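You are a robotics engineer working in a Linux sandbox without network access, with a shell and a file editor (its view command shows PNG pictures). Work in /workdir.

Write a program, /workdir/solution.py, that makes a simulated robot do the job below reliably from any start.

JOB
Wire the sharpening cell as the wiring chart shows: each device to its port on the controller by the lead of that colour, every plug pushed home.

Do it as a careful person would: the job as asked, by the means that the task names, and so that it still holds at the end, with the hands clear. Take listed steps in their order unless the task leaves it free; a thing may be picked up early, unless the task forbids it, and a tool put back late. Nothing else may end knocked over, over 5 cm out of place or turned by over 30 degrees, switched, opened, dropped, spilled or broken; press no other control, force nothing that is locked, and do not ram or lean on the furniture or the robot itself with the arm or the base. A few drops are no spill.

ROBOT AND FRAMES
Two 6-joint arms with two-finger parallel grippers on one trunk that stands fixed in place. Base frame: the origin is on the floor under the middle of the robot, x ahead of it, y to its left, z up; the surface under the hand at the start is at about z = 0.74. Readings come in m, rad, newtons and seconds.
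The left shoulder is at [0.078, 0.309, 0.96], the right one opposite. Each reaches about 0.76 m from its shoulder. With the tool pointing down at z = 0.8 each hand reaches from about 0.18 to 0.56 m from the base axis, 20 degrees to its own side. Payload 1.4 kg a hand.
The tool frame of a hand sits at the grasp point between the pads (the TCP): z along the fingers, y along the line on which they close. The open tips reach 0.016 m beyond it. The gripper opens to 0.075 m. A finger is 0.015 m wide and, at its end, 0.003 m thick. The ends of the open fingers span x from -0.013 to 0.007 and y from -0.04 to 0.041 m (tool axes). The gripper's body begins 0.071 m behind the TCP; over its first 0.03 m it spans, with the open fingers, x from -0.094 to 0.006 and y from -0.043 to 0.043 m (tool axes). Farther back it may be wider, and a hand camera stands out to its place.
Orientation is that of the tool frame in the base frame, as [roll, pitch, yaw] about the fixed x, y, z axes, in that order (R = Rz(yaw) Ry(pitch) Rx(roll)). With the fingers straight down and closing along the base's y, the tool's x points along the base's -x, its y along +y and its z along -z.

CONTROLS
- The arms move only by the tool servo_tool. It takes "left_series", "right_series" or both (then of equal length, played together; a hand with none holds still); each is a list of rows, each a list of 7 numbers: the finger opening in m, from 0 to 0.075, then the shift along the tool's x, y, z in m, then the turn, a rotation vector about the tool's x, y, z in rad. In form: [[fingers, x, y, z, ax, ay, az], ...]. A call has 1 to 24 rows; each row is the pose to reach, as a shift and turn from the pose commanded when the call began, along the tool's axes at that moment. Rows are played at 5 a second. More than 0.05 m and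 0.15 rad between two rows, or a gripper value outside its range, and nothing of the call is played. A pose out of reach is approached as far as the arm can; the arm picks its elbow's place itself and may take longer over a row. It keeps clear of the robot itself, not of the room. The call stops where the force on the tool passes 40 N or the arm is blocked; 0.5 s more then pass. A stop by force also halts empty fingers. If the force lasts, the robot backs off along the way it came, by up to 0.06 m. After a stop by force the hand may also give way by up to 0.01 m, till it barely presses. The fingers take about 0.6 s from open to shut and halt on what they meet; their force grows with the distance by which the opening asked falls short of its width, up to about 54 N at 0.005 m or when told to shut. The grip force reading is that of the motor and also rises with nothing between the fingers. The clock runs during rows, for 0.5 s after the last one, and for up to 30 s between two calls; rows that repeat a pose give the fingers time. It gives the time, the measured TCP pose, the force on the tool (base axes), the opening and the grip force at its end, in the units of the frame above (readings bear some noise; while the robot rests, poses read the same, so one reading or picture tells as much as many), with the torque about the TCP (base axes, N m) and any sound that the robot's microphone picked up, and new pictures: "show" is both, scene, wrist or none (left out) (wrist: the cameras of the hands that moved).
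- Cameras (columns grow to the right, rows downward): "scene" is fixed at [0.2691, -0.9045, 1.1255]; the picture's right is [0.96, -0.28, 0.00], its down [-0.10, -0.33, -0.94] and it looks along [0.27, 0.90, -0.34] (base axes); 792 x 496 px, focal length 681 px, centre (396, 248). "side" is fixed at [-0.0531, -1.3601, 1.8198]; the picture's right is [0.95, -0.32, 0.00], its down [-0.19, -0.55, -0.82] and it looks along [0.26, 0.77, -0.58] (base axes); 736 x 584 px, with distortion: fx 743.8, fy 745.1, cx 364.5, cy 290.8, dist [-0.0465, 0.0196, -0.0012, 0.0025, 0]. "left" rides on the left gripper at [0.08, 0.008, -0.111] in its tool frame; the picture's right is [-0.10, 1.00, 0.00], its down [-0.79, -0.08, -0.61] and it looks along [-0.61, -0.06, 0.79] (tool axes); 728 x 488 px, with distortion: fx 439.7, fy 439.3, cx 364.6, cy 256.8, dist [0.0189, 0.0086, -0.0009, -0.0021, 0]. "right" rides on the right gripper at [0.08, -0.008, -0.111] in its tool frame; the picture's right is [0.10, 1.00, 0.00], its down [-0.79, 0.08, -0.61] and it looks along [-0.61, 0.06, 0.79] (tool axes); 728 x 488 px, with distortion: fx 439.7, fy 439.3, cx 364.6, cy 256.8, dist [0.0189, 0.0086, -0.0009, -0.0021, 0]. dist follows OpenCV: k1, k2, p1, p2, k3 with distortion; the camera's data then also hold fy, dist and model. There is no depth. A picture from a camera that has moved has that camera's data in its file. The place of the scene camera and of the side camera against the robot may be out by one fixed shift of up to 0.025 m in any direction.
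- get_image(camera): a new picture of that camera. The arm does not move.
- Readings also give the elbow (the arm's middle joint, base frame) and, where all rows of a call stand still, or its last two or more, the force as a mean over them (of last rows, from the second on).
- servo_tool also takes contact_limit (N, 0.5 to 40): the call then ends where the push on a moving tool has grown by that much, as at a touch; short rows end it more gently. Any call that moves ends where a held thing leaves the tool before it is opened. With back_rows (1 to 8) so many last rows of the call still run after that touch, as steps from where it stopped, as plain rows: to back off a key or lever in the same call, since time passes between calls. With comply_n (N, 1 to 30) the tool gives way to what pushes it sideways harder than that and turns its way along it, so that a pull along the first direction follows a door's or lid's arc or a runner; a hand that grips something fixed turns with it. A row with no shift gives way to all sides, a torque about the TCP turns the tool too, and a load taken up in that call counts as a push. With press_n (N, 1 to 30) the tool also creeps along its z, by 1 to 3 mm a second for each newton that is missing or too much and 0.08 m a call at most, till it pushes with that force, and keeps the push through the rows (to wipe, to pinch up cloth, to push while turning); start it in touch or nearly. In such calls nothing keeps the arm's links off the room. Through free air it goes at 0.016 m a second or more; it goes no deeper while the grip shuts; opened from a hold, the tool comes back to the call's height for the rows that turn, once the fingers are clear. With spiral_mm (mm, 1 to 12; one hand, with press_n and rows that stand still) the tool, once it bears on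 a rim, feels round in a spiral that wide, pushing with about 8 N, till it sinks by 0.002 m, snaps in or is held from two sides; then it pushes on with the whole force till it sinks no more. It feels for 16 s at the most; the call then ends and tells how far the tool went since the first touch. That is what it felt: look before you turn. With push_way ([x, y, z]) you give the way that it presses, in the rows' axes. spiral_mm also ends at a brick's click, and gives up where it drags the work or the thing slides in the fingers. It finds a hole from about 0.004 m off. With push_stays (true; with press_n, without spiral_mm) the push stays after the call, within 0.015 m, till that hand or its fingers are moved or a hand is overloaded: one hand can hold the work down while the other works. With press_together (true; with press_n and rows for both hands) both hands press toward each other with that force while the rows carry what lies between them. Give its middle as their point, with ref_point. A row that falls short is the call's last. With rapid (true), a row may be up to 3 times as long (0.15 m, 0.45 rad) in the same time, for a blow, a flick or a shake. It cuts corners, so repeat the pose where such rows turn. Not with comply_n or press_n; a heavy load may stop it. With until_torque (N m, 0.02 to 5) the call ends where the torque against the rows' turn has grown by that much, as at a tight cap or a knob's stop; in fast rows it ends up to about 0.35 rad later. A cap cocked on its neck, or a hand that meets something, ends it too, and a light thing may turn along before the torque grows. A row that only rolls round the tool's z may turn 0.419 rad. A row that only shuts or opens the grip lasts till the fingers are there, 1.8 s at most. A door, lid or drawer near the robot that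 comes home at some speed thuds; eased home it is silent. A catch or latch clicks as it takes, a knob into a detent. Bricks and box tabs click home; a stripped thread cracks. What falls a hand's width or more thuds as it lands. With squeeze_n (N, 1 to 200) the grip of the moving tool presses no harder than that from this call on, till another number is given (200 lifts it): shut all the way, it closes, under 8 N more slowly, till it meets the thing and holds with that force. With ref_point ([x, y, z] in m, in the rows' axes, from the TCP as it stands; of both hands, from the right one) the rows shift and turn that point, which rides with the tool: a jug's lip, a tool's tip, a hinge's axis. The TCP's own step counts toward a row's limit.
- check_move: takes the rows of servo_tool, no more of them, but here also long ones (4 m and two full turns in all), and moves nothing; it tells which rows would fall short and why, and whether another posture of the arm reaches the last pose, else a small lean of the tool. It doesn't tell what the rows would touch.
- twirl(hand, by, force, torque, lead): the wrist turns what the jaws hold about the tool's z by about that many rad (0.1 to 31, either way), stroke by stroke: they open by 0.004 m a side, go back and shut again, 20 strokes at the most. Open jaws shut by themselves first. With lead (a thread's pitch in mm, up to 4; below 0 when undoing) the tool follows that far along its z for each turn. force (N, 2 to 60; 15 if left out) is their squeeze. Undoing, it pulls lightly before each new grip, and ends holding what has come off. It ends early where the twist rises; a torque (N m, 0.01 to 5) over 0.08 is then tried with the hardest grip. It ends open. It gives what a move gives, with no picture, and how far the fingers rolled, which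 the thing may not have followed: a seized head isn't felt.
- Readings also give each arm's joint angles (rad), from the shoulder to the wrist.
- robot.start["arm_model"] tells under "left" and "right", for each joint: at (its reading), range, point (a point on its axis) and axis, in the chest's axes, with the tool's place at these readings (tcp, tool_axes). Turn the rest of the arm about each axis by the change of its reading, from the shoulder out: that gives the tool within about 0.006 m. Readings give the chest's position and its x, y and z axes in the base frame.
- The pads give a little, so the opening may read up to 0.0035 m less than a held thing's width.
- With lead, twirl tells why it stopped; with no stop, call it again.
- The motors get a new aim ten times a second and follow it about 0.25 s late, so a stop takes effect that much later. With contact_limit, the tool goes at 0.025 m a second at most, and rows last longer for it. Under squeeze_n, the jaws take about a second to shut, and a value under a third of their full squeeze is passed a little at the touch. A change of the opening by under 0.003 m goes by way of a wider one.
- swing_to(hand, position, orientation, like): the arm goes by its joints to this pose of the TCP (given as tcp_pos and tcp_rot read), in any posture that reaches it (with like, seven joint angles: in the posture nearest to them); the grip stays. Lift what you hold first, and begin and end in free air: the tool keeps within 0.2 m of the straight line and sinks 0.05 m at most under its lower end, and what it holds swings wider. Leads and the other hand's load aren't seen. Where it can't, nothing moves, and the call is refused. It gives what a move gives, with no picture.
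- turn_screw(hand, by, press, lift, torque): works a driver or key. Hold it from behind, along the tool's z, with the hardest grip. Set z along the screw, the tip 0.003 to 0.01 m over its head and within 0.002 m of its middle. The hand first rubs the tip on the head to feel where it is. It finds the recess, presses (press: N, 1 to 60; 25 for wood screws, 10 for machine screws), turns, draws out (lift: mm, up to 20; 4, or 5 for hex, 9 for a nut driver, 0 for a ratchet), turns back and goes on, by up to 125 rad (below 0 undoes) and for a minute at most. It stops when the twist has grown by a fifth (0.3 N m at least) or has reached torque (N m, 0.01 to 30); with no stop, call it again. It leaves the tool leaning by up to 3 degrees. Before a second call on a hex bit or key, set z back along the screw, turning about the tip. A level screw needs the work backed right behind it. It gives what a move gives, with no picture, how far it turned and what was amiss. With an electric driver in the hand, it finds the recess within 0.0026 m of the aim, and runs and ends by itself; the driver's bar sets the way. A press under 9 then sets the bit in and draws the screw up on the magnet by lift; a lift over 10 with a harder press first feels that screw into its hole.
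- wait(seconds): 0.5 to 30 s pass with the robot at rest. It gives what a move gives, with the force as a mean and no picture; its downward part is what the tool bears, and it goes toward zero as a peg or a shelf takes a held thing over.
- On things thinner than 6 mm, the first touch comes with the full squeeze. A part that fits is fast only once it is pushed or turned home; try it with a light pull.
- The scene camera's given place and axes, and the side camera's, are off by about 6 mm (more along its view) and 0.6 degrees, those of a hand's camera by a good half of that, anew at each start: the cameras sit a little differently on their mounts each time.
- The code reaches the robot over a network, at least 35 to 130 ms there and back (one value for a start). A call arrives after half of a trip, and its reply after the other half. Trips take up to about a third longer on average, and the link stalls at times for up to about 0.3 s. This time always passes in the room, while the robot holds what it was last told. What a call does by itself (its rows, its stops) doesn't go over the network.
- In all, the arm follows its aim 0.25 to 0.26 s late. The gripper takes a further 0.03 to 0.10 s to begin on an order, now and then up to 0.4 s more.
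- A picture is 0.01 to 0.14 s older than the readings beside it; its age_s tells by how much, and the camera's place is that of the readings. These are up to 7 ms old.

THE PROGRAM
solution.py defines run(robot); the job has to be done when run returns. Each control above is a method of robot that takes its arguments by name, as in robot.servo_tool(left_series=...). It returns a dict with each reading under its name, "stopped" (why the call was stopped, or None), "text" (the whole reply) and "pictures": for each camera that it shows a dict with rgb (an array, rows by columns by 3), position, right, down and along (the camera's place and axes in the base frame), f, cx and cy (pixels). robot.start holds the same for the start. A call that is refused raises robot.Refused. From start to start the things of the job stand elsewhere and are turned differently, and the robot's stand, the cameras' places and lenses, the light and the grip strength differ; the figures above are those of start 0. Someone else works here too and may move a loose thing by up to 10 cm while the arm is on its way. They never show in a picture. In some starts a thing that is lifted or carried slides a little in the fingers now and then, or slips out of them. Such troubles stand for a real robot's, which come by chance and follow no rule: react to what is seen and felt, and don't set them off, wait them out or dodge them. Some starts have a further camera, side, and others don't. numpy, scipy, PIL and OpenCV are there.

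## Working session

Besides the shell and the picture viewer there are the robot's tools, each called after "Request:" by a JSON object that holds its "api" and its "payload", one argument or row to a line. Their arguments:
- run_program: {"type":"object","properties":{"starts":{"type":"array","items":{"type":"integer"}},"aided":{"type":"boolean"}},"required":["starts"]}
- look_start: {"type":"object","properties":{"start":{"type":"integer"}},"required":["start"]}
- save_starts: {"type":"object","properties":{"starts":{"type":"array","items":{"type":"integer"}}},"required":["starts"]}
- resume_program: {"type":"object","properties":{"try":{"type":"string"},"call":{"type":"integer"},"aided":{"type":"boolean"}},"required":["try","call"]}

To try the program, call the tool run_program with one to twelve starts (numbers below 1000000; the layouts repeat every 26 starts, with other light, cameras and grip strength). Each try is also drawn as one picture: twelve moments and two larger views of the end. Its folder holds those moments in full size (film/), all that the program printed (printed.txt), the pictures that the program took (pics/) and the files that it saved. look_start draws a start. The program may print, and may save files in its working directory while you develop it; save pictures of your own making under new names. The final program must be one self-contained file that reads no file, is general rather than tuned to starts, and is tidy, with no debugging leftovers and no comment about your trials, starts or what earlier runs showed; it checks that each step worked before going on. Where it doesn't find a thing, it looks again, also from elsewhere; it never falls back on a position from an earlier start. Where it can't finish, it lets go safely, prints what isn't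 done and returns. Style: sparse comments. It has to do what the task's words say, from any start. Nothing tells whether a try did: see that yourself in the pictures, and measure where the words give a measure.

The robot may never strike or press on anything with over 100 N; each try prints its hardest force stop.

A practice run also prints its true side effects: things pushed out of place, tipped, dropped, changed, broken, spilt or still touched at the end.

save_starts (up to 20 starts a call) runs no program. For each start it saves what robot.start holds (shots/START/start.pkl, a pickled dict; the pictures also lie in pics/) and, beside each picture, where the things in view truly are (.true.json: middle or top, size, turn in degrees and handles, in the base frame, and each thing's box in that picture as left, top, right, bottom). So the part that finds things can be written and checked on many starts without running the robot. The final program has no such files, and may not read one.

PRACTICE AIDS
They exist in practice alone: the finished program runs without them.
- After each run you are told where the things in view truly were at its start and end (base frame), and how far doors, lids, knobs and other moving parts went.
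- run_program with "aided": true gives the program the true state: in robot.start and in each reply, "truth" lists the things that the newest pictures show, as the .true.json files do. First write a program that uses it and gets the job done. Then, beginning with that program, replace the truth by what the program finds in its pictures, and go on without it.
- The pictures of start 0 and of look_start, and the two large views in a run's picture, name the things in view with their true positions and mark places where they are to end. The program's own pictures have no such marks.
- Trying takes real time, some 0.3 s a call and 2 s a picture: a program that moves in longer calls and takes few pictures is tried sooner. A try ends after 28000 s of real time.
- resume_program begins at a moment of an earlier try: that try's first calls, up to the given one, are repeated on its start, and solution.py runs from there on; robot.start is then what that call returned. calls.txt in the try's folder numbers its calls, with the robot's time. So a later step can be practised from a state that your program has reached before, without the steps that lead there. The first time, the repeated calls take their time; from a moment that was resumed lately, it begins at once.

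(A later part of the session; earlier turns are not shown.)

```bash
cd /workdir && cat src/a_kin.py src/b_vision.py src/c_calib.py
```

```text
import numpy as np
import cv2
from scipy.spatial import cKDTree
from scipy.spatial.transform import Rotation as Rot

JOINTS = [0, 1, 3, 4, 5, 6]
DOWN = np.diag([-1.0, 1.0, -1.0])
EX, EY, EZ = np.eye(3)
DEG = np.pi / 180


def norm(v):
    return float(np.linalg.norm(v))


def unit(v):
    return np.asarray(v, float) / (norm(v) + 1e-12)


def rot(w):
    return cv2.Rodrigues(np.asarray(w, float).reshape(3))[0]


def rotvec(R):
    return Rot.from_matrix(R).as_rotvec()


def turns(axis, angles):
    angles = np.asarray(angles, float)
    return Rot.from_rotvec(np.outer(angles.ravel(), axis)).as_matrix().reshape(angles.shape + (3, 3))


def frame(R, p):
    R, p = np.asarray(R), np.asarray(p)
    T = np.zeros(np.broadcast_shapes(R.shape[:-2], p.shape[:-1]) + (4, 4))
    T[..., :3, :3], T[..., :3, 3], T[..., 3, 3] = R, p, 1
    return T


def shifted(T, d):
    return frame(T[..., :3, :3], T[..., :3, 3] + d)


def backed(T, distance):
    return shifted(T, -distance * T[..., :3, 2])


def inv(T):
    R = np.swapaxes(T[..., :3, :3], -1, -2)
    return frame(R, -(R @ T[..., :3, 3:])[..., 0])


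def apply(T, p):
    p = np.asarray(p, float)
    return p @ np.swapaxes(T[..., :3, :3], -1, -2) + (T[..., None, :3, 3] if p.ndim > 1 else T[..., :3, 3])


def wrap(a):
    return (a + np.pi) % (2 * np.pi) - np.pi


def squared(M):
    u, _, vt = np.linalg.svd(M)
    return u @ vt


def between(A, B, s):
    R = rot(s * rotvec(B[:3, :3] @ A[:3, :3].T)) @ A[:3, :3]
    return frame(R, A[:3, 3] + s * (B[:3, 3] - A[:3, 3]))


def apart(A, B):
    return norm(A[:3, 3] - B[:3, 3]), norm(rotvec(A[:3, :3] @ B[:3, :3].T))


def attitude(yaw=0.0, lean=0.0, side=0.0):
    """Fingers down, leaned away from the camera's side, then sideways, then turned about the vertical."""
    return turns(EZ, yaw) @ turns(EX, side) @ turns(-EY, lean) @ DOWN


class Chain:
    """Kinematics of one arm in the base frame."""

    def __init__(self, model, chest):
        self.q0 = np.array(model['at'])[JOINTS]
        self.lo, self.hi = np.array(model['range'])[JOINTS].T
        self.point = np.array(model['point'])[JOINTS] + chest
        self.axis = np.array([unit(a) for a in np.array(model['axis'])[JOINTS]])
        self.T0 = frame(squared(np.array(model['tool_axes']).T), np.array(model['tcp']) + chest)
        self.square = np.array([0, 0, 1, 1, 1, 0]) * np.pi / 2
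        T, p, a = self.links(self.square)
        self.signs = np.sign([a[0, 2], a[4, 0], a[5, 2]])
        self.foot = p[0, :2]
        wrist = np.array([p[5, 0], p[5, 1], p[4, 2]])
        self.wrist = apply(inv(T), wrist)
        self.drop = p[3, 2] - p[4, 2]
        self.shoulder = np.array([p[1, 0] - p[0, 0], p[1, 2]])
        self.upper, self.fore = norm(p[2] - p[1]), norm(p[3] - p[2])
        self.crook = np.arctan2(p[3, 0] - p[2, 0], p[3, 2] - p[2, 2])
        self.lo[2] = max(self.lo[2], np.pi / 2 - self.crook + 0.2)

    def links(self, q):
        R, p = np.eye(3), np.zeros(3)
        points, axes = np.zeros((6, 3)), np.zeros((6, 3))
        for i in range(6):
            points[i], axes[i] = R @ self.point[i] + p, R @ self.axis[i]
            R = R @ rot(self.axis[i] * (q[i] - self.q0[i]))
            p = points[i] - R @ self.point[i]
        return frame(R, p) @ self.T0, points, axes

    def fk(self, q):
        return self.links(q)[0]

    def jacobian(self, q):
        T, points, axes = self.links(q)
        return T, np.vstack([np.cross(axes, T[:3, 3] - points).T, axes.T])

    def ik(self, T):
        """Elbow-up joint angles for one pose or many, limits unchecked; NaN beyond the arm's length."""
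        w = apply(T, self.wrist)
        dx, dy = w[..., 0] - self.foot[0], w[..., 1] - self.foot[1]
        yaw = np.arctan2(dy, dx)
        M = turns(-EZ, yaw) @ T[..., :3, :3] @ DOWN
        pitch, side = np.arctan2(M[..., 0, 2], M[..., 2, 2]), np.arcsin(np.clip(-M[..., 1, 2], -1, 1))
        roll = np.arctan2(M[..., 1, 0], M[..., 1, 1])
        r = np.hypot(dx, dy) + self.drop * np.sin(pitch) - self.shoulder[0]
        z = w[..., 2] + self.drop * np.cos(pitch) - self.shoulder[1]
        c = (r * r + z * z - self.upper ** 2 - self.fore ** 2) / (2 * self.upper * self.fore)
        bend = np.arccos(np.where(np.abs(c) < 0.975, c, np.nan))
        lift = np.arctan2(r, z) - np.arctan2(self.fore * np.sin(bend), self.upper + self.fore * c)
        elbow = bend - self.crook
        s = self.signs
        return self.square + np.stack([s[0] * yaw, lift, elbow, pitch - lift - elbow, s[1] * side, s[2] * roll], -1)

    def skeleton(self, q):
        """For many postures: the tool's pose, and the places of the elbow and the two wrist joints."""
        yaw, lift, elbow, pitch, side, roll = (q - self.square).T
        yaw, side, roll, pitch = yaw * self.signs[0], side * self.signs[1], roll * self.signs[2], pitch + lift + elbow
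        angles = np.c_[lift, lift + elbow + self.crook, pitch]
        lengths = [self.upper, self.fore, -self.drop]
        r = self.shoulder[0] + np.cumsum(np.sin(angles) * lengths, 1)
        z = self.shoulder[1] + np.cumsum(np.cos(angles) * lengths, 1)
        points = np.stack([self.foot[0] + r * np.cos(yaw)[:, None], self.foot[1] + r * np.sin(yaw)[:, None], z], -1)
        R = turns(EZ, yaw) @ turns(EY, pitch) @ turns(EX, side) @ turns(EZ, roll) @ DOWN
        return frame(R, points[:, 2] - R @ self.wrist), points

    def margin(self, q):
        return np.nan_to_num(np.minimum(q - self.lo, self.hi - q).min(-1), nan=-1.0)

    def weight_torque(self, q):
        T, p, a = self.links(q)
        parts = [(1.3, (p[1] + p[2]) / 2, 1), (1.0, (p[2] + p[3]) / 2, 2), (1.2, apply(T, [-0.044, 0, -0.15]), 5)]
        tau = np.zeros(6)
        for mass, centre, last in parts:
            d = centre - p[:last + 1]
            tau[:last + 1] += 9.8 * mass * (d[:, 0] * a[:last + 1, 1] - d[:, 1] * a[:last + 1, 0])
        return tau
TABLE, TOP = 0.74, 0.77
HUES = {'red': (0, 20), 'yellow': (46, 20), 'green': (132, 38), 'blue': (220, 28)}
# Half sizes of the body (thickness, width, length), and the pin's length and half width.
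PLUGS = {'red': ((0.0065, 0.0065, 0.0135), 0.009, 0.00275), 'yellow': ((0.0065, 0.0065, 0.0135), 0.014, 0.00175),
         'green': ((0.0065, 0.0065, 0.0135), 0.014, 0.00175), 'blue': ((0.005, 0.0085, 0.013), 0.01, 0.006)}
BEVEL = 0.0018
THIN, FAT = 0.5, 0.6
CORNERS = np.array([[i, j, k] for i in (-1, 1) for j in (-1, 1) for k in (-1, 1)], float)


def disc(size):
    size = int(size) | 1
    return cv2.getStructuringElement(cv2.MORPH_ELLIPSE, (size, size))


def sample(image, uv):
    uv = np.asarray(uv, np.float32).reshape(1, -1, 2)
    return cv2.remap(image, uv[..., 0], uv[..., 1], cv2.INTER_LINEAR, borderMode=cv2.BORDER_REPLICATE)[0]


def segment_distance(p, a, b):
    s = np.clip((p - a) @ (b - a) / ((b - a) @ (b - a) + 1e-12), 0, 1)
    return np.linalg.norm(p - a - s[:, None] * (b - a), axis=1)


class View:
    """An undistorted, white-balanced picture; T is the camera's pose."""

    def __init__(self, picture):
        self.f = np.array([picture['f'], picture.get('fy', picture['f'])], float)
        self.c = np.array([picture['cx'], picture['cy']], float)
        self.T = frame(squared(np.c_[picture['right'], picture['down'], picture['along']]), picture['position'])
        rgb = np.ascontiguousarray(picture['rgb'])
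        self.size = np.array(rgb.shape[1::-1])
        if picture.get('dist') is not None:
            K = np.array([[self.f[0], 0, self.c[0]], [0, self.f[1], self.c[1]], [0, 0, 1]])
            maps = cv2.initUndistortRectifyMap(K, np.array(picture['dist'], float), None, K,
                                               rgb.shape[1::-1], cv2.CV_32FC1)
            rgb = cv2.remap(rgb, *maps, cv2.INTER_CUBIC, borderMode=cv2.BORDER_REPLICATE)
        rgb = cv2.GaussianBlur(rgb.astype(np.float32), (0, 0), 0.6) + 2
        few = rgb[::4, ::4].reshape(-1, 3)
        light = few[few.sum(1) >= np.percentile(few.sum(1), 60)]
        warm = light[:, 0] / light[:, 2]
        self.rgb = rgb / np.median(light[warm >= np.percentile(warm, 40)], axis=0).astype(np.float32)
        self.grey = self.rgb.mean(2)
        self.hue, self.sat, self.val = cv2.split(cv2.cvtColor(self.rgb, cv2.COLOR_RGB2HSV))
        self.masks = {}
        self.hands = np.zeros((0, 4))

    def pixels(self, points):
        return points[..., :2] / np.maximum(points[..., 2:], 1e-3) * self.f + self.c

    def project(self, points):
        return self.pixels(apply(inv(self.T), points))

    def inside(self, uv, border=0):
        return np.all((uv >= border) & (uv <= self.size - 1 - border), axis=-1)

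    def rays(self, uv):
        uv = np.asarray(uv, float)
        return np.concatenate([(uv - self.c) / self.f, np.ones(uv.shape[:-1] + (1,))], -1) @ self.T[:3, :3].T

    def on_level(self, uv, z):
        rays = self.rays(uv)
        return self.T[:3, 3] + rays * (z - self.T[2, 3]) / np.minimum(rays[..., 2:], -1e-3)

    def scale(self, point):
        return self.f[0] / max(apply(inv(self.T), point)[2], 0.02)

    def behind_hands(self, points):
        """Which points, given in the camera's frame, the spheres of the hands may cover."""
        distance = np.linalg.norm(points, axis=1, keepdims=True)
        along = points / distance @ self.hands[:, :3].T
        beside = (self.hands[:, :3] ** 2).sum(1) - along ** 2
        radius = self.hands[:, 3]
        return ((beside < radius ** 2) & (along > radius) & (along < distance + 0.5 * radius)).any(1)

    def tint(self, colour):
        """How much of each pixel has that colour, from 0 to 1."""
        if colour not in self.masks:
            hue, span = HUES[colour]
            chroma = self.sat * self.val * (np.abs((self.hue - hue + 180) % 360 - 180) < span)
            strong = chroma * ((self.sat > 0.48) & (chroma > 0.09))
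            near = cv2.dilate(strong, disc(5))
            self.masks[colour] = np.where(near > 0, np.minimum(chroma / (near + 1e-6), 1), 0).astype(np.float32)
        return self.masks[colour]

    def marks(self):
        """Dark marks on the level of the box tops: pixel, place, length, width, fullness and direction."""
        ground = cv2.morphologyEx(self.grey, cv2.MORPH_CLOSE, np.ones((29, 29), np.uint8))
        dark = 1 - self.grey / ground
        mask = (dark > 0.33) & (dark > 0.55 * cv2.dilate(dark, disc(7))) & (ground > 0.25)
        count, labels, stats, _ = cv2.connectedComponentsWithStats(mask.astype(np.uint8))
        found = []
        for i in range(1, count):
            x, y, w, h, area = stats[i]
            if not 5 <= area <= 1500 or not self.inside(np.array([[x, y], [x + w, y + h]]), 2).all():
                continue
            v, u = np.nonzero(labels[y:y + h, x:x + w] == i)
            u, v = u + x, v + y
            if self.sat[v, u].mean() > 0.55 and self.val[v, u].mean() > 0.2:
                continue
            places = self.on_level(np.c_[u, v], TOP)[:, :2]
            weight = np.abs(self.rays(np.c_[u, v])[:, 2]) ** -3
            middle = np.average(places, axis=0, weights=weight * dark[v, u])
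            spread, axes = np.linalg.eigh(np.cov(places.T))
            width, length = np.sqrt(12 * np.maximum(spread, 1e-9))
            patch = weight.sum() * (self.T[2, 3] - TOP) ** 2 / self.f.prod()
            found.append([*self.project([*middle, TOP]), *middle, length, width, patch / (length * width),
                          abs(axes[0, 1])])
        return np.array(found).reshape(-1, 8)


def outline_field(view, colour, centre, reach):
    """Signed distance (px, positive outside) to the colour's outline around a pixel."""
    lo = np.clip(np.floor(centre - reach), 0, view.size - 8).astype(int)
    hi = np.clip(np.ceil(centre + reach), lo + 8, view.size).astype(int)
    zoom = 3
    tint = cv2.resize(view.tint(colour)[lo[1]:hi[1], lo[0]:hi[0]], None, fx=zoom, fy=zoom,
                      interpolation=cv2.INTER_LINEAR)
    mask = (tint > 0.5).astype(np.uint8)
    outside = np.minimum(cv2.distanceTransform(1 - mask, cv2.DIST_L2, 5), 500)
    within = np.minimum(cv2.distanceTransform(mask, cv2.DIST_L2, 5), 500)
    field = cv2.GaussianBlur(np.where(mask, 0.5 - within, outside - 0.5).astype(np.float32) / zoom, (0, 0), 1.5)
    return lambda uv: sample(field, (uv - lo + 0.5) * zoom - 0.5)


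def plug_outline(view, colour, C):
    """Points of the body's silhouette edges (plug frame) and their outward normals, for the plug at C in the camera."""
    half, pin, pin_half = PLUGS[colour]
    corners = CORNERS * (np.array(half) - BEVEL)
    uv = view.pixels(apply(C, corners))
    hull = cv2.convexHull(uv.astype(np.float32), returnPoints=False).ravel()
    scale = view.f[0] / max(C[2, 3], 0.02)
    points, normals = [], []
    for a, b in zip(hull, np.roll(hull, -1)):
        count = int(np.ceil(norm(uv[b] - uv[a]) / scale / 0.0013))
        n = unit([uv[b, 1] - uv[a, 1], uv[a, 0] - uv[b, 0]])
        n *= np.sign(n @ (uv[a] - uv.mean(0)))
        points += [corners[a] + (corners[b] - corners[a]) * (k + 0.5) / count for k in range(count)]
        normals += [n] * count
    points, normals = np.array(points), np.array(normals)
    at = view.pixels(apply(C, points)) + normals * BEVEL * scale
    ends = view.pixels(apply(C, np.outer([-half[2] - 0.012, -half[2], half[2], half[2] + pin], EZ)))
    keep = segment_distance(at, ends[0], ends[1]) > 0.0042 * scale
    if C[:3, 2] @ (C[:3, 3] + C[:3, 2] * half[2]) < 0:
        keep &= segment_distance(at, ends[2], ends[3]) > (pin_half + 0.0006) * scale
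    return points[keep], normals[keep]


def fit_plug(views, colour, T0, sigma, cameras=None, loose=0.004):
    """Fits the plug's pose (z toward the pin, y across its width) to its outlines.

    sigma is the allowed spread of shift and turn along the axes of the frame that T0 is given in;
    the cameras after the first may be out of place by loose, and each outline may be a little fat or thin.
    Returns the pose, the share of the outline that agrees, and the share that is seen to disagree.
    """
    cameras = [inv(c) for c in (cameras or [v.T for v in views])]
    fields = []
    for view, cam in zip(views, cameras):
        p = apply(cam, T0[:3, 3])
        fields.append(outline_field(view, colour, view.pixels(p), 0.045 * view.f[0] / max(p[2], 0.05)))
    sigma = np.r_[sigma, [1e-6] * 3, FAT, ([loose] * 3 + [FAT]) * (len(views) - 1)]
    x = np.zeros(len(sigma))
    agree = disagree = 0.0
    for slack in (0.004, 0.004, 0.003, 0.003, 0.002, 0.002, 0.001, 0.001, 0.0006, 0.0006, 0.0005, 0.0005):
        T = frame(rot(x[3:6]) @ T0[:3, :3], T0[:3, 3] + x[:3])
        H, g, good, bad = np.diag(sigma ** -2.0), x / sigma ** 2, [], []
        for k, (view, cam, field) in enumerate(zip(views, cameras, fields)):
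            at = np.r_[:6, 6 + 4 * k:10 + 4 * k]
            C = cam @ shifted(T, x[at[6:9]])
            points, normals = plug_outline(view, colour, C)
            if len(points) < 4:
                return T, 0.0, 1.0
            P = apply(C, points)
            scale = view.f[0] / np.maximum(P[:, 2], 0.02)
            uv = view.pixels(P) + normals * (BEVEL * scale + x[at[9]] - THIN)[:, None]
            r = field(uv)
            slope = np.c_[field(uv + [1, 0]) - field(uv - [1, 0]), field(uv + [0, 1]) - field(uv - [0, 1])] / 2
            facing = (slope * normals).sum(1)
            hidden = (~view.inside(uv, 1) | (r > 1.0) & (sample(view.val, uv - normals) < 0.3)
                      | (r > -1.0) & view.behind_hands(P + np.insert(normals, 2, 0, axis=1) * BEVEL))
            weight = ~hidden * (facing > 0.3) / (1 + (r / np.maximum(slack * scale, 0.8)) ** 2)
            dP = np.c_[normals, -(normals * P[:, :2]).sum(1) / P[:, 2]] * scale[:, None] @ cam[:3, :3]
            J = np.c_[dP, np.cross(points @ T[:3, :3].T, dP), dP, np.ones(len(r))]
            H[np.ix_(at, at)] += J.T @ (J * weight[:, None])
            g[at] += J.T @ (weight * r)
            close = np.abs(r) < np.maximum(0.0007 * scale, 1.1)
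            good.append(close & ~hidden)
            bad.append(~close & ~hidden)
            view.fitted = C
            view.fat, view.res = x[at[9]], (points, normals, r, weight)  #D
        step = np.linalg.solve(H, -g)
        x += step / max(1.0, norm(step[:3]) / 0.008, norm(step[3:6]) / 0.3)
        agree, disagree = np.concatenate(good).mean(), np.concatenate(bad).mean()
    return frame(rot(x[3:6]) @ T0[:3, :3], T0[:3, 3] + x[:3]), float(agree), float(disagree)


def lying(colour, place, yaw, level=TABLE):
    along = np.array([np.cos(yaw), np.sin(yaw), 0])
    return frame(np.c_[EZ, np.cross(along, EZ), along], [place[0], place[1], level + PLUGS[colour][0][0]])


def fingertips(view, mount):
    """Pixels of the two open fingers' tips, or None where they do not stand out."""
    found = []
    for uv in view.pixels(apply(inv(mount), FINGERTIPS)):
        x, y = np.round(uv).astype(int) - 40
        patch = cv2.resize(view.grey[y:y + 90, x:x + 80], None, fx=4, fy=4, interpolation=cv2.INTER_LINEAR)
        ground, finger = np.median(patch[:60]), np.percentile(patch[-60:], 8)
        if ground < 1.8 * finger:
            return None
        _, labels = cv2.connectedComponents((patch < (ground + finger) / 2).astype(np.uint8))
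        v, u = np.nonzero(labels == labels[-20, np.argmin(patch[-20])])
        end = v < v.min() + 12
        if v.min() < 8 or np.ptp(u[end]) > 64:
            return None
        found.append([x + (u[end].mean() + 0.5) / 4 - 0.5, y + v.min() / 4 - 0.5])
    return np.array(found)


FINGERTIPS = np.array([[0.006, -0.039, 0.0152], [0.006, 0.039, 0.0152]])
# The row of boxes, in its own frame: the origin lies amid the controller's ports, y runs along the sockets.
SOCKETS = {'camera': 0.32, 'sensor': 0.2, 'CAM': 0.105, '1': 0.063, '2': 0.021, '3': -0.021, '4': -0.063,
           'MOTOR': -0.105, 'lamp': -0.2, 'relay': -0.32}
SOCKET_SIZE = {name: (0.0125, 0.005) if name in ('camera', 'CAM') else (0.0052, 0.0052) if name in ('MOTOR', 'relay')
               else (0.0035, 0.0035) for name in SOCKETS}
MARKS = np.array([[0, y, TOP] for y in SOCKETS.values()] + [[0.031, 0.008 * k - 0.06, TOP] for k in range(16)])
MARK_SIZE = np.array(list(SOCKET_SIZE.values()) + [(0.02, 0.0025)] * 16)


def mark_kinds(marks):
    """For each mark of the model, which of the seen marks have its shape."""
    length, width, full = marks[:, 4], marks[:, 5], marks[:, 6]
    L, W = MARK_SIZE[:, :1], MARK_SIZE[:, 1:]
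    return ((length > 0.75 * L) & (length < 1.15 * L + 0.0022) & (width > 0.55 * W) & (width < 1.15 * W + 0.0016)
            & (full > 0.8))


def match_marks(marks, places, gate):
    if not len(marks):
        return np.zeros((0, 2), int)
    d = np.linalg.norm(places[:, None, :2] - marks[None, :, 2:4], axis=2) + ~mark_kinds(marks)
    nearest = d.argmin(1)
    pairs = [(i, j) for i, j in enumerate(nearest) if d[i, j] < gate and d[:, j].argmin() == i]
    return np.array(pairs, int).reshape(-1, 2)


def search_marks(marks, places=None, spread=None):
    """Matches the seen marks to the model by trying pairs of sockets, near the expected places if there are any."""
    best, best_score = np.zeros((0, 2), int), 0.0
    if len(marks) < 2:
        return best
    model, seen = MARKS[:, 0] + 1j * MARKS[:, 1], marks[:, 2] + 1j * marks[:, 3]
    fits = mark_kinds(marks)
    options = np.argwhere(fits[:len(SOCKETS)])
    if places is not None:
        options = [(i, j) for i, j in options if norm(places[i, :2] - marks[j, 2:4]) < spread]
    for i, j in options:
        for k, m in options:
            if not i < k <= i + 4 or j == m:
                continue
            factor = (seen[m] - seen[j]) / (model[k] - model[i])
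            if abs(abs(factor) - 1) > 0.12 or abs(np.angle(factor)) > 0.7:
                continue
            guess = seen[j] + factor * (model - model[i])
            pairs = match_marks(marks, np.c_[guess.real, guess.imag], 0.003)
            score = np.sum(np.where(pairs[:, 0] < len(SOCKETS), 1.0, 0.3)
                           * (1 - np.abs(guess[pairs[:, 0]] - seen[pairs[:, 1]]) / 0.006))
            if score > best_score:
                best, best_score = pairs, score
    return best


class Calibration:
    """Finds the row's place and each arm's errors from the sockets and vents that the hand cameras see.

    Per arm: five terms for each joint (offset, give under weight, play by motion, play by weight, scale),
    then the turn and shift of the camera's mount, and the shift and tilt of the arm's foot.
    """
    MEAN = np.r_[np.zeros(6), 0, 0.001, 0.002, 0.005, 0.002, 0, -0.003, -0.001, -0.001, -0.001, -0.001, -0.001,
                 0, 0, 0, 0.002, 0.003, 0, np.zeros(17)]
    SPREAD = np.r_[0.015, 0.02, 0.02, 0.035, 0.03, 0.035, 1e-5, 0.001, 0.002, 0.006, 0.006, 1e-5, [0.0006] * 6,
                   1e-5, 1e-5, 1e-5, 0.002, 0.002, 1e-5, [0.005] * 6, [0.006] * 3, [0.003] * 3,
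                   0.008, 0.004, 0.003, 0.003, 0.002]

    def __init__(self, chains, mounts):
        self.chains, self.mounts = chains, mounts
        self.x = {hand: self.MEAN.copy() for hand in chains}
        self.place = None
        self.sights, self.tips = [], {hand: [] for hand in chains}

    @property
    def row(self):
        return frame(np.eye(3), [*self.place, 0])

    def socket(self, name):
        return apply(self.row, [0, SOCKETS[name], TOP])

    def terms(self, hand, q, way=0.0):
        chain = self.chains[hand]
        tau = chain.weight_torque(q)
        return np.array([np.ones(6), tau, way * np.ones(6), np.tanh(tau / 0.05), q - chain.square])

    def error(self, hand, terms):
        return (self.x[hand][:30].reshape(5, 6) * terms).sum(0)

    def foot(self, hand):
        x, p = self.x[hand], self.chains[hand].point[0]
        R = rot([x[39], x[40], 0])
        return frame(R, p - R @ p + x[36:39])

    def tool(self, hand, q, way=0.0):
        return self.foot(hand) @ self.chains[hand].fk(q + self.error(hand, self.terms(hand, q, way)))

    def mount(self, hand):
        return self.mounts[hand] @ frame(rot(self.x[hand][30:33]), self.x[hand][33:36])

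    def joints(self, hand, T):
        """Motor angles that truly put the tool at T."""
        true = self.chains[hand].ik(inv(self.foot(hand)) @ T)
        if np.isnan(true).any():
            return true
        q = true - self.x[hand][:6]
        return true - self.error(hand, self.terms(hand, q))

    def locate(self, view):
        view.mount = self.mount(view.hand)
        view.tool = self.tool(view.hand, view.q, view.way)
        view.T = view.tool @ view.mount

    def learn(self, view):
        """Uses the marks in a picture; returns how many were recognised."""
        marks = view.marks()
        known = sum(s[0] == view.hand for s in self.sights)
        if self.place is None:
            pairs = search_marks(marks)
            if np.sum(pairs[:, 0] < len(SOCKETS)) < 4 or len(pairs) < 9:
                return 0
            self.place = np.mean(marks[pairs[:, 1], 2:4] - MARKS[pairs[:, 0], :2], axis=0)
        else:
            places = apply(self.row, MARKS)
            pairs = search_marks(marks, places, 0.06 if known < 1 else 0.018 if known < 3 else 0.01)
            if len(pairs) < (7 if known < 1 else 2):
                pairs = match_marks(marks, places, 0.005 if known >= 3 else 0.0)
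                pairs = pairs[pairs[:, 0] < len(SOCKETS)]
        if not len(pairs):
            return 0
        self.sights.append((view.hand, view.q, self.terms(view.hand, view.q, view.way), MARKS[pairs[:, 0]],
                            (marks[pairs[:, 1], :2] - view.c) / view.f))
        self.solve(6 if known < 3 else 2)
        self.locate(view)
        return len(pairs)

    def learn_tips(self, view):
        """Uses the open fingers' tips to place the camera on the hand."""
        mount = self.mounts[view.hand]
        tips = fingertips(view, mount)
        if tips is None:
            return False
        tips = (tips - view.c) / view.f
        rays = np.c_[tips, np.ones(2)] @ mount[:3, :3].T
        depths = np.linalg.lstsq(np.c_[-rays[0], rays[1]], FINGERTIPS[1] - FINGERTIPS[0], rcond=None)[0]
        off = mount[:3, 3] + rays * depths[:, None] - FINGERTIPS
        if norm(off[1] - off[0]) > 0.001 or norm(off[0]) > 0.013:
            return False
        self.tips[view.hand].append(tips)
        return True

    @staticmethod
    def residual(P, seen):
        """Image residual of points in the camera frame, with its slopes by the points and by the mount."""
        slope = np.zeros((len(P), 2, 3))
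        slope[:, 0, 0] = slope[:, 1, 1] = 1 / P[:, 2]
        slope[:, :, 2] = -P[:, :2] / P[:, 2:] ** 2
        by_mount = np.concatenate([np.cross(slope, P[:, None]), -slope], 2)
        return (P[:, :2] / P[:, 2:] - seen).ravel(), slope, by_mount.reshape(-1, 6)

    def solve(self, rounds):
        hands, n = list(self.chains), len(self.MEAN)
        spread = np.r_[self.SPREAD, self.SPREAD, 1.0, 1.0]
        for _ in range(rounds):
            H = np.diag(spread ** -2.0)
            g = np.r_[self.x[hands[0]] - self.MEAN, self.x[hands[1]] - self.MEAN, 0, 0] / spread ** 2
            self.misfit = []
            poses = {hand: (self.foot(hand), self.mount(hand)) for hand in hands}
            for hand, q, terms, model, seen in self.sights:
                foot, mount = poses[hand]
                T, points, axes = self.chains[hand].links(q + self.error(hand, terms))
                points, axes = apply(foot, points[[0, 1, 2, 3, 4, 5, 0, 0]]), np.r_[axes @ foot[:3, :3].T, [EX, EY]]
                cam, P = foot @ T @ mount, apply(self.row, model)
                r, slope, by_mount = self.residual(apply(inv(cam), P), seen)
                slope = slope @ cam[:3, :3].T
                by_axis = -np.einsum('nak,njk->naj', slope, np.cross(axes, P[:, None] - points)).reshape(-1, 8)
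                slope = slope.reshape(-1, 3)
                J = np.c_[np.tile(by_axis[:, :6], 5) * terms.ravel(), by_mount, -slope, by_axis[:, 6:], slope[:, :2]]
                # The marks of one picture share that posture's own small joint errors.
                shared = by_axis[:, :6] * 0.0012
                noise = np.full(len(r), 0.001 ** 2)
                for _ in range(2):
                    W = np.linalg.inv(np.diag(noise) + shared @ shared.T)
                    noise = 0.001 ** 2 * (1 + np.abs(noise * (W @ r)) / 0.002)
                W /= 1 + np.sqrt(r @ W @ r / len(r)) / 4
                at = np.r_[np.arange(n) + n * hands.index(hand), 2 * n, 2 * n + 1]
                H[np.ix_(at, at)] += J.T @ W @ J
                g[at] += J.T @ W @ r
                self.misfit.append(r)
            for k, hand in enumerate(hands):
                if self.tips[hand]:
                    r, _, J = self.residual(apply(inv(poses[hand][1]), FINGERTIPS), np.median(self.tips[hand], axis=0))
                    at = n * k + np.arange(30, 36)
                    H[np.ix_(at, at)] += J.T @ J / 0.0012 ** 2
                    g[at] += J.T @ r / 0.0012 ** 2
            step = np.linalg.solve(H, -g)
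            for k, hand in enumerate(hands):
                self.x[hand] = self.x[hand] + step[n * k:n * k + n]
            self.place = self.place + step[-2:]
```

```bash
cd /workdir && cat src/d_room.py src/e_arm.py
```

```text
PAD = np.array([0.001, 0, 0.0095])
CRUISE = 0.915
# Blocks that stand on the table, in the row's frame: x from, x to, y from, y to, top.
FIXTURES = np.array([[-0.032, 0.048, -0.13, 0.13, TOP]]
                    + [[-0.035, 0.085, y - 0.0425, y + 0.0425, TOP] for y in (0.32, 0.2, -0.2, -0.32)]
                    + [[0.04, 0.076, -0.218, -0.182, 0.868], [0.035, 0.08, -0.35, -0.29, 0.795],
                       [0.05, 0.07, 0.175, 0.225, 0.815], [0.046, 0.085, 0.304, 0.336, 0.853],
                       [0.031, 0.05, 0.309, 0.331, 0.836], [-1.0, 1.0, 0.62, 1.0, 2.0]])
STAND = np.array([-1.0, 0.168, -0.43, 0.43, 0.853])
CHART = np.array([0.335, -0.235, 0.21])
CHART_FACE = unit([-0.30, 0, 0.155])


def held(phi, psi, s):
    """A plug's pose in the tool: tipped by phi from the fingers' way, rolled by psi, gripped s ahead of its middle."""
    R = turns(EY, phi) @ turns(EZ, psi)
    return frame(R, PAD - np.asarray(s)[..., None] * R[..., :3, 2])


def grip_of(H):
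    """The tipping angle of a held plug, and where along it the pads lie."""
    return float(np.arctan2(H[0, 2], H[2, 2])), float((PAD - H[:3, 3]) @ H[:3, 2])


def finger_balls(opening, depths):
    balls = []
    for depth in depths:
        r = (0.003 + 0.25 * depth) / 2
        flat, sloped = 0.006 - r, -0.003 - 0.75 * depth + 1.25 * r
        for x in np.linspace(flat, sloped, 3 if depth < 0.03 else 4):
            balls += [[x, way * (opening / 2 + r), 0.016 - depth, r] for way in (-1, 1)]
    return balls


def hand_balls(side, opening, fine=False):
    """Spheres (x, y, z, radius) that stand for a hand, in its tool frame."""
    depths = ((0.0018, 0.0045, 0.008, 0.012, 0.017, 0.023, 0.031, 0.041, 0.053, 0.067, 0.08) if fine
              else (0.0018, 0.011, 0.025, 0.045, 0.07))
    body = [[x, y, -0.086, 0.019] for x in (-0.078, -0.044, -0.01) for y in (-0.03, 0, 0.03)]
    return np.array(finger_balls(opening, depths) + body + [
        [-0.044, 0, -0.125, 0.037], [-0.044, 0, -0.166, 0.05], [0.005, 0, -0.135, 0.016], [0.042, 0, -0.125, 0.014],
        [0.08, 0.008 * side, -0.111, 0.021]])


def hand_lumps(side):
    return np.array([[-0.005, 0, -0.005, 0.022], [-0.025, 0, -0.04, 0.038], [-0.044, 0, -0.09, 0.066],
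                     [-0.044, 0, -0.166, 0.052], [0.03, 0, -0.128, 0.025], [0.08, 0.008 * side, -0.111, 0.023]])


def placed(T, balls):
    centres = apply(T, balls[:, :3])
    return np.concatenate([centres, np.broadcast_to(balls[:, 3:], centres.shape[:-1] + (1,))], -1)


def gaps(a, b):
    """Distances between all spheres of two sets."""
    square = ((a[..., :3] ** 2).sum(-1)[..., None] + (b[..., :3] ** 2).sum(-1)[..., None, :]
              - 2 * a[..., :3] @ np.swapaxes(b[..., :3], -1, -2))
    return np.sqrt(np.maximum(square, 0)) - a[..., 3:] - b[..., None, :, 3]


class Room:
    """What the hands must keep clear of."""

    def __init__(self, cal):
        self.cal = cal
        self.plugged = set()

    def blocks(self):
        if self.cal.place is None:
            return np.array([STAND, [0.2, 1.0, -1.0, 1.0, 0.87]])
        plugs = [[-0.009, 0.009, SOCKETS[name] - 0.009, SOCKETS[name] + 0.009, TOP + 0.045] for name in self.plugged]
        return np.vstack([np.vstack([FIXTURES] + plugs) + np.r_[np.repeat(self.cal.place, 2), 0], STAND])

    def clearance(self, balls):
        """How far each sphere is from the things on the table, the stand and the wall."""
        x, y, z, r = np.moveaxis(balls, -1, 0)
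        nearest = np.full(x.shape, 1.0)
        for x0, x1, y0, y1, top in self.blocks():
            dx, dy, dz = np.maximum(x0 - x, x - x1), np.maximum(y0 - y, y - y1), z - top
            outside = np.sqrt(np.maximum(dx, 0) ** 2 + np.maximum(dy, 0) ** 2 + np.maximum(dz, 0) ** 2)
            nearest = np.minimum(nearest, outside + np.minimum(np.maximum(np.maximum(dx, dy), dz), 0))
        if self.cal.place is not None:
            x, y = x - self.cal.place[0], y - self.cal.place[1]
            face = (x - CHART[0]) * CHART_FACE[0] + (z - TABLE) * CHART_FACE[2]
            nearest = np.minimum(nearest, np.maximum(np.maximum(face, z - 1.05), np.maximum(CHART[1] - y, y - CHART[2])))
        return nearest - r

    def level(self, place):
        """The height of what lies under a place."""
        x0, x1, y0, y1, top = self.blocks().T
        under = (x0 < place[0]) & (place[0] < x1) & (y0 < place[1]) & (place[1] < y1) & (top <= TOP)
        return TOP if under.any() else TABLE
OPEN = 0.075
# How far a joint's aim must lead it before it moves, backward and forward: unloaded, and per N m of load.
FRICTION = np.array([[-6.5, -7.5, -9.0, -9.5, -11.0, -11.0], [6.0, 5.8, 5.0, 8.0, 11.0, 10.5]]) / 1000
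LOAD_FRICTION = np.array([[0, -2.4, -1.6, -12.0, -45.0, 0], [0, 1.7, 1.8, 8.5, 42.0, 0]]) / 1000
JITTER = np.array([0.0015, 0.0028, 0.0038, 0.003, 0.0022, 0.0022])
SUBSETS = np.array([[k >> j & 1 for j in range(6)] for k in range(1, 64)])
STIFFNESS = np.array([80.0, 80, 80, 10, 10, 10])


class Setback(Exception):
    """A step did not work out; the job may try again."""


class Arm:
    """One arm, driven through its joints' friction. Poses are true ones, by the calibration."""

    def __init__(self, robot, hand, chain, room):
        self.robot, self.hand, self.chain, self.room, self.cal = robot, hand, chain, room, room.cal
        self.other = self.plug = None
        self.side = 1 if hand == 'left' else -1
        self.q, self.way = chain.q0.copy(), np.zeros(6)
        self.aim, self.aim_q = chain.fk(chain.q0), chain.q0.copy()
        self.grit = np.ones((2, 6))
        self.opening, self.snapped = OPEN, False
        self.read(robot.start)

    def read(self, reply):
        hand = self.hand
        q = np.array(reply[hand + '_joint angles'])[JOINTS]
        T, J = self.chain.jacobian(q)
        R = Rot.from_euler('xyz', reply[hand + '_tcp_rot']).as_matrix()
        trust = np.array([1 / 0.00015] * 3 + [1 / 0.001] * 3)
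        e = np.r_[reply[hand + '_tcp_pos'] - T[:3, 3], rotvec(R @ T[:3, :3].T)] * trust
        J = J * trust[:, None]
        q = q + np.linalg.solve(J.T @ J + np.eye(6) / 0.0008 ** 2, J.T @ e)
        self.way = np.where(np.abs(q - self.q) > 0.003, np.clip((self.aim_q - q) / 0.005, -1, 1), self.way)
        self.q, self.reply = q, reply
        self.gap, self.force = reply[hand + '_finger_gap'], np.array(reply[hand + '_wrist_force'])
        self.snapped |= 'snap' in str(reply.get('heard'))

    @property
    def T(self):
        return self.cal.tool(self.hand, self.q, self.way)

    def joints(self, T, margin=0.03):
        q = self.cal.joints(self.hand, T)
        return q if self.chain.margin(q) > margin else None

    def postures(self, T):
        return self.chain.ik(inv(self.cal.foot(self.hand)) @ T) - self.cal.x[self.hand][:6]

    def lumps(self, q):
        """For many postures: the tool's pose, and spheres round the hand and the forearm."""
        T, points = self.chain.skeleton(q + self.cal.x[self.hand][:6])
        foot = self.cal.foot(self.hand)
        T, points = foot @ T, apply(foot, points)
        forearm = points[:, :1] + np.linspace(0, 1, 4)[:, None] * (points[:, 1:2] - points[:, :1])
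        return T, np.concatenate([placed(T, hand_lumps(self.side)), np.insert(forearm, 3, 0.05, axis=2)], 1)

    def admitted(self, q):
        """For many postures: whether the robot lets the camera come that near to its stand."""
        camera = apply(self.chain.skeleton(q)[0], hand_lumps(self.side)[-1, :3])
        return (camera[:, 0] > 0.195) | (camera[:, 2] > 0.88) | (np.abs(camera[:, 1]) > 0.46)

    def bent(self, q, points, force):
        """For many postures: the aims with which a point of the tool bears down with a force."""
        heights = [(self.chain.skeleton(q + 0.001 * d)[0] @ np.insert(points, 3, 1, axis=1)[..., None])[:, 2, 0]
                   for d in np.eye(7, 6)]
        return q - (heights[:6] - heights[6]).T / 0.001 * force / STIFFNESS

    def clearance(self, q):
        T, lumps = self.lumps(q)
        parts = np.concatenate([placed(T, hand_balls(self.side, self.opening)[::3]), lumps[:, 3:]], 1)
        if self.plug is not None:
            parts = np.concatenate([parts, placed(T @ self.plug, np.array([[0, 0, 0.02, 0.012]]))], 1)
        room = np.minimum(self.room.clearance(parts), parts[..., 2] - parts[..., 3] - TABLE).min(1)
        other = gaps(lumps, self.other.lumps(self.other.q[None])[1]).min((1, 2))
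        return np.minimum(np.minimum(room, other), np.where(self.admitted(q), 1.0, -0.01))

    def slide(self, q, shift):
        """Postures that lead from q along a straight shift, the hand leaning where the joints need it."""
        path, count = [q], int(np.ceil(norm(shift) / 0.02))
        for _ in range(count):
            J = self.chain.jacobian(path[-1])[1] * np.array([1, 1, 1, 0.06, 0.06, 0.06])[:, None]
            free = np.ones(6, bool)
            for _ in range(3):
                step = np.linalg.solve((J * free).T @ (J * free) + 3e-5 * np.eye(6), shift / count @ (J * free)[:3])
                free &= ~((path[-1] + step < self.chain.lo + 0.04) & (step < 0)
                          | (path[-1] + step > self.chain.hi - 0.04) & (step > 0))
            path.append(path[-1] + step * free)
        return path

    def column(self, q, level=CRUISE):
        rise = level - self.cal.tool(self.hand, q)[2, 3]
        return self.slide(q, rise * EZ) if rise > 0.005 else [q]

    def route(self, start, goal):
        """Two postures by way of which the arm gets from start to goal without touching anything."""
        rng = np.random.default_rng(0)
        need = min(0.025, self.clearance(np.array([start, goal])).min() - 0.002)
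        share = np.linspace(0, 1, 9)[:-1, None]
        for spread, count in ((0, 1), (0.1, 80), (0.2, 120), (0.35, 200), (0.6, 300)):
            vias = start + np.outer([1 / 3, 2 / 3], goal - start) + spread * rng.normal(size=(count, 2, 6))
            vias = np.clip(vias, self.chain.lo + 0.04, self.chain.hi - 0.04)
            stops = np.insert(vias, [0, 2], [start, goal], axis=1)
            paths = (stops[:, :-1, None] + share * np.diff(stops, axis=1)[:, :, None]).reshape(-1, 6)
            places = self.lumps(paths)[0][:, :3, 3].reshape(count, -1, 3)
            cost = (np.linalg.norm(np.diff(places, axis=1), axis=2).sum(1)
                    + 0.05 * np.linalg.norm(np.diff(stops, axis=1), axis=2).sum(1))
            cost[self.clearance(paths).reshape(count, -1).min(1) < need] = np.inf
            cost[places[..., 2].min(1) < places[0, [0, -1], 2].min() - 0.03] = np.inf
            if np.isfinite(cost.min()):
                return list(vias[cost.argmin()])
        raise Setback('the %s arm finds no free way' % self.hand)

    def travel(self, goal, pace=0.035, short_by=(0, 0, 0)):
        """Goes up, over and down to a pose, or to one that is shifted from it."""
        q = self.joints(goal, 0.0)
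        if q is None:
            raise Setback('the %s arm cannot reach a pose' % self.hand)
        up, down = self.column(self.q), self.column(self.slide(q, np.array(short_by))[-1])[::-1]
        if self.follow(up[1:] + self.route(up[-1], down[0]) + down, pace):
            raise Setback('the %s arm was stopped on its way' % self.hand)

    def play(self, aims, **options):
        """Plays joint aims as rows; returns why the robot stopped, or None."""
        for first in range(0, len(aims), 16):
            poses = [self.chain.fk(q) for q in aims[first:first + 16]]
            rows = [[self.opening, *D[:3, 3], *rotvec(D[:3, :3])] for D in (inv(self.aim) @ T for T in poses)]
            reply = self.robot.servo_tool(**{self.hand + '_series': [[float(v) for v in row] for row in rows]},
                                          **options)
            self.aim, self.aim_q = poses[-1], aims[first + len(poses) - 1]
            self.read(reply)
            if reply['stopped'] and 'commanded pose is now the measured' in reply['text']:
                self.aim, self.aim_q = self.chain.fk(self.q), self.q.copy()
                return reply['stopped']
            if reply['stopped'] or any('out of reach' in key for key in reply):
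                self.rest()
                return reply['stopped'] or 'out of reach'
        return None

    def rest(self):
        """Makes the commanded pose a known one again after rows that fell short."""
        for shift in (0.0, 0.005, 0.015, 0.03):
            self.aim_q = self.slide(self.q, np.array([shift, 0, shift]))[-1].copy()
            self.aim = self.chain.fk(self.aim_q)
            try:
                return self.read(self.robot.swing_to(
                    hand=self.hand, position=self.aim[:3, 3].tolist(), like=list(self.reply[self.hand + '_joint angles']),
                    orientation=Rot.from_matrix(self.aim[:3, :3]).as_euler('xyz').tolist()))
            except self.robot.Refused:
                continue
        self.aim, self.aim_q = self.chain.fk(self.q), self.q.copy()

    def steps(self, start, end, pace):
        """Joint values from start to end, so close that no row passes the pace (m) or the turning limit."""
        count = 1
        while True:
            qs = [start + (end - start) * k / count for k in range(count + 1)]
            poses = [self.chain.fk(q) for q in qs]
            worst = max(max(d / pace, a / min(0.13, 6 * pace)) for d, a in map(apart, poses, poses[1:]))
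            if worst <= 1:
                return qs[1:]
            count = max(count + 1, int(np.ceil(count * worst)))

    def slack(self, q):
        return (FRICTION + LOAD_FRICTION * np.abs(self.chain.weight_torque(q))) * self.grit

    def lead(self, q, step):
        """How far the aims must lie beyond q + step for the joints to make that step."""
        back, forth = self.slack(q)
        return np.where(step > 0, forth, -back) * np.tanh(step / (0.7 * JITTER))

    def learn_friction(self, before, step):
        lag, moved = self.aim_q - self.q, (self.q - before) * np.sign(step)
        for side, edge in enumerate(self.slack(self.q)):
            telling = (step * edge > 0) & ((moved > 0.003) | (lag / edge > 1))
            self.grit[side] = np.clip(self.grit[side] * np.where(telling, 0.5 + 0.5 * lag / edge, 1), 0.5, 1.6)

    def follow(self, path, pace=0.03, **options):
        """Goes through motor angles, leading each joint by its friction."""
        aims, last, aim = [], self.q, self.aim_q
        self.grit += (1 - self.grit) * min(0.2 + 2 * norm(path[-1] - last), 0.8)
        for goal in path:
            step = goal - last
            for q in self.steps(last, goal, pace):
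                ahead = np.clip(q + self.lead(q, step), self.chain.lo + 0.002, self.chain.hi - 0.002)
                aims += self.steps(aim, ahead, 0.045)
                last, aim = q, aims[-1]
        before = self.q
        stopped = self.play(aims + [aim], **options)
        if not stopped:
            self.learn_friction(before, step * (np.abs(step) > 0.004))
        return stopped

    def move(self, goal, pace=0.03, within=None):
        """Goes straight to a pose."""
        start = self.T
        d, a = apart(start, goal)
        count = int(np.ceil(max(d / 0.025, a / 0.2, 1)))
        path = [self.joints(between(start, goal, k / count), 0.0) for k in range(1, count + 1)]
        if path[-1] is None:
            raise Setback('the %s arm cannot reach a pose' % self.hand)
        if self.follow([q for q in path if q is not None], pace) or within and self.settle(goal, within):
            raise Setback('the %s arm was stopped on its way' % self.hand)

    def withdraw(self, back, rise=0.0, pace=0.012):
        self.follow(self.slide(self.q, rise * EZ - back * self.T[:3, 2])[1:], pace)

    def settle(self, goal, within, point=(0, 0, 0.01), tries=7):
        """Nudges the joints until a point of the tool is where the goal pose has it, within so much along each axis."""
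        scale = 1 / np.r_[within * np.ones(3), [0.04] * 3]
        for _ in range(tries):
            T = self.T
            e = np.r_[apply(goal, point) - apply(T, point), rotvec(goal[:3, :3] @ T[:3, :3].T)] * scale
            if VERBOSE[0]: say('  settle', e / scale * 1e3, 'lag', (self.aim_q - self.q) * 1e3)  #D
            if norm(e) < 1:
                break
            _, p, a = self.chain.links(self.q)
            J = np.vstack([np.cross(a, apply(T, point) - p).T, a.T]) * scale[:, None] * SUBSETS[:, None]
            Jt = np.swapaxes(J, 1, 2)
            steps = np.linalg.solve(Jt @ J + np.eye(6) * 30, (Jt @ e)[..., None])
            jitter = np.minimum(JITTER, 0.6 * np.abs(steps[..., 0]) + 0.3 * JITTER)
            expected = ((J @ steps)[..., 0] - e) ** 2 + ((J * jitter[:, None]) ** 2).sum(2)
            step = 0.9 * steps[expected.sum(1).argmin(), :, 0]
            before, slack = self.q, self.slack(self.q)
            aim = before + np.where(step != 0, step + self.lead(before, step), np.clip(self.aim_q - before, *0.6 * slack))
            stopped = self.play(self.steps(self.aim_q, aim, 0.045) + [aim])
            if stopped:
                return stopped
            self.learn_friction(before, step)
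        return None

    def press(self, force, point, ahead=0.002):
        """Bears straight down with a point of the tool."""
        T, p, a = self.chain.links(self.q)
        J = np.vstack([np.cross(a, apply(T, point) - p).T, a.T])
        step = np.linalg.solve(J, [0, 0, -ahead, 0, 0, 0])
        aim = self.q + step + self.lead(self.q, step) - J[2] * force / STIFFNESS
        return self.play(self.steps(self.aim_q, aim, 0.008) + [aim] * 2)

    def grip(self, opening, rows=2, **options):
        self.opening = opening
        return self.play([self.aim_q] * rows, **options)

    def look(self):
        view = View(self.robot.get_image(camera=self.hand)['pictures'][self.hand])
        view.hand, view.q, view.way = self.hand, self.q.copy(), self.way.copy()
        self.cal.locate(view)
        view.hands = placed(inv(view.T), np.vstack([
            placed(arm.T, hand_balls(arm.side, arm.gap + 0.001, True) + [0, 0, 0, margin])
            for arm, margin in ((self, 0.0007), (self.other, 0.003))]))
        view.call = CALLS[0]  #D
        return view
```

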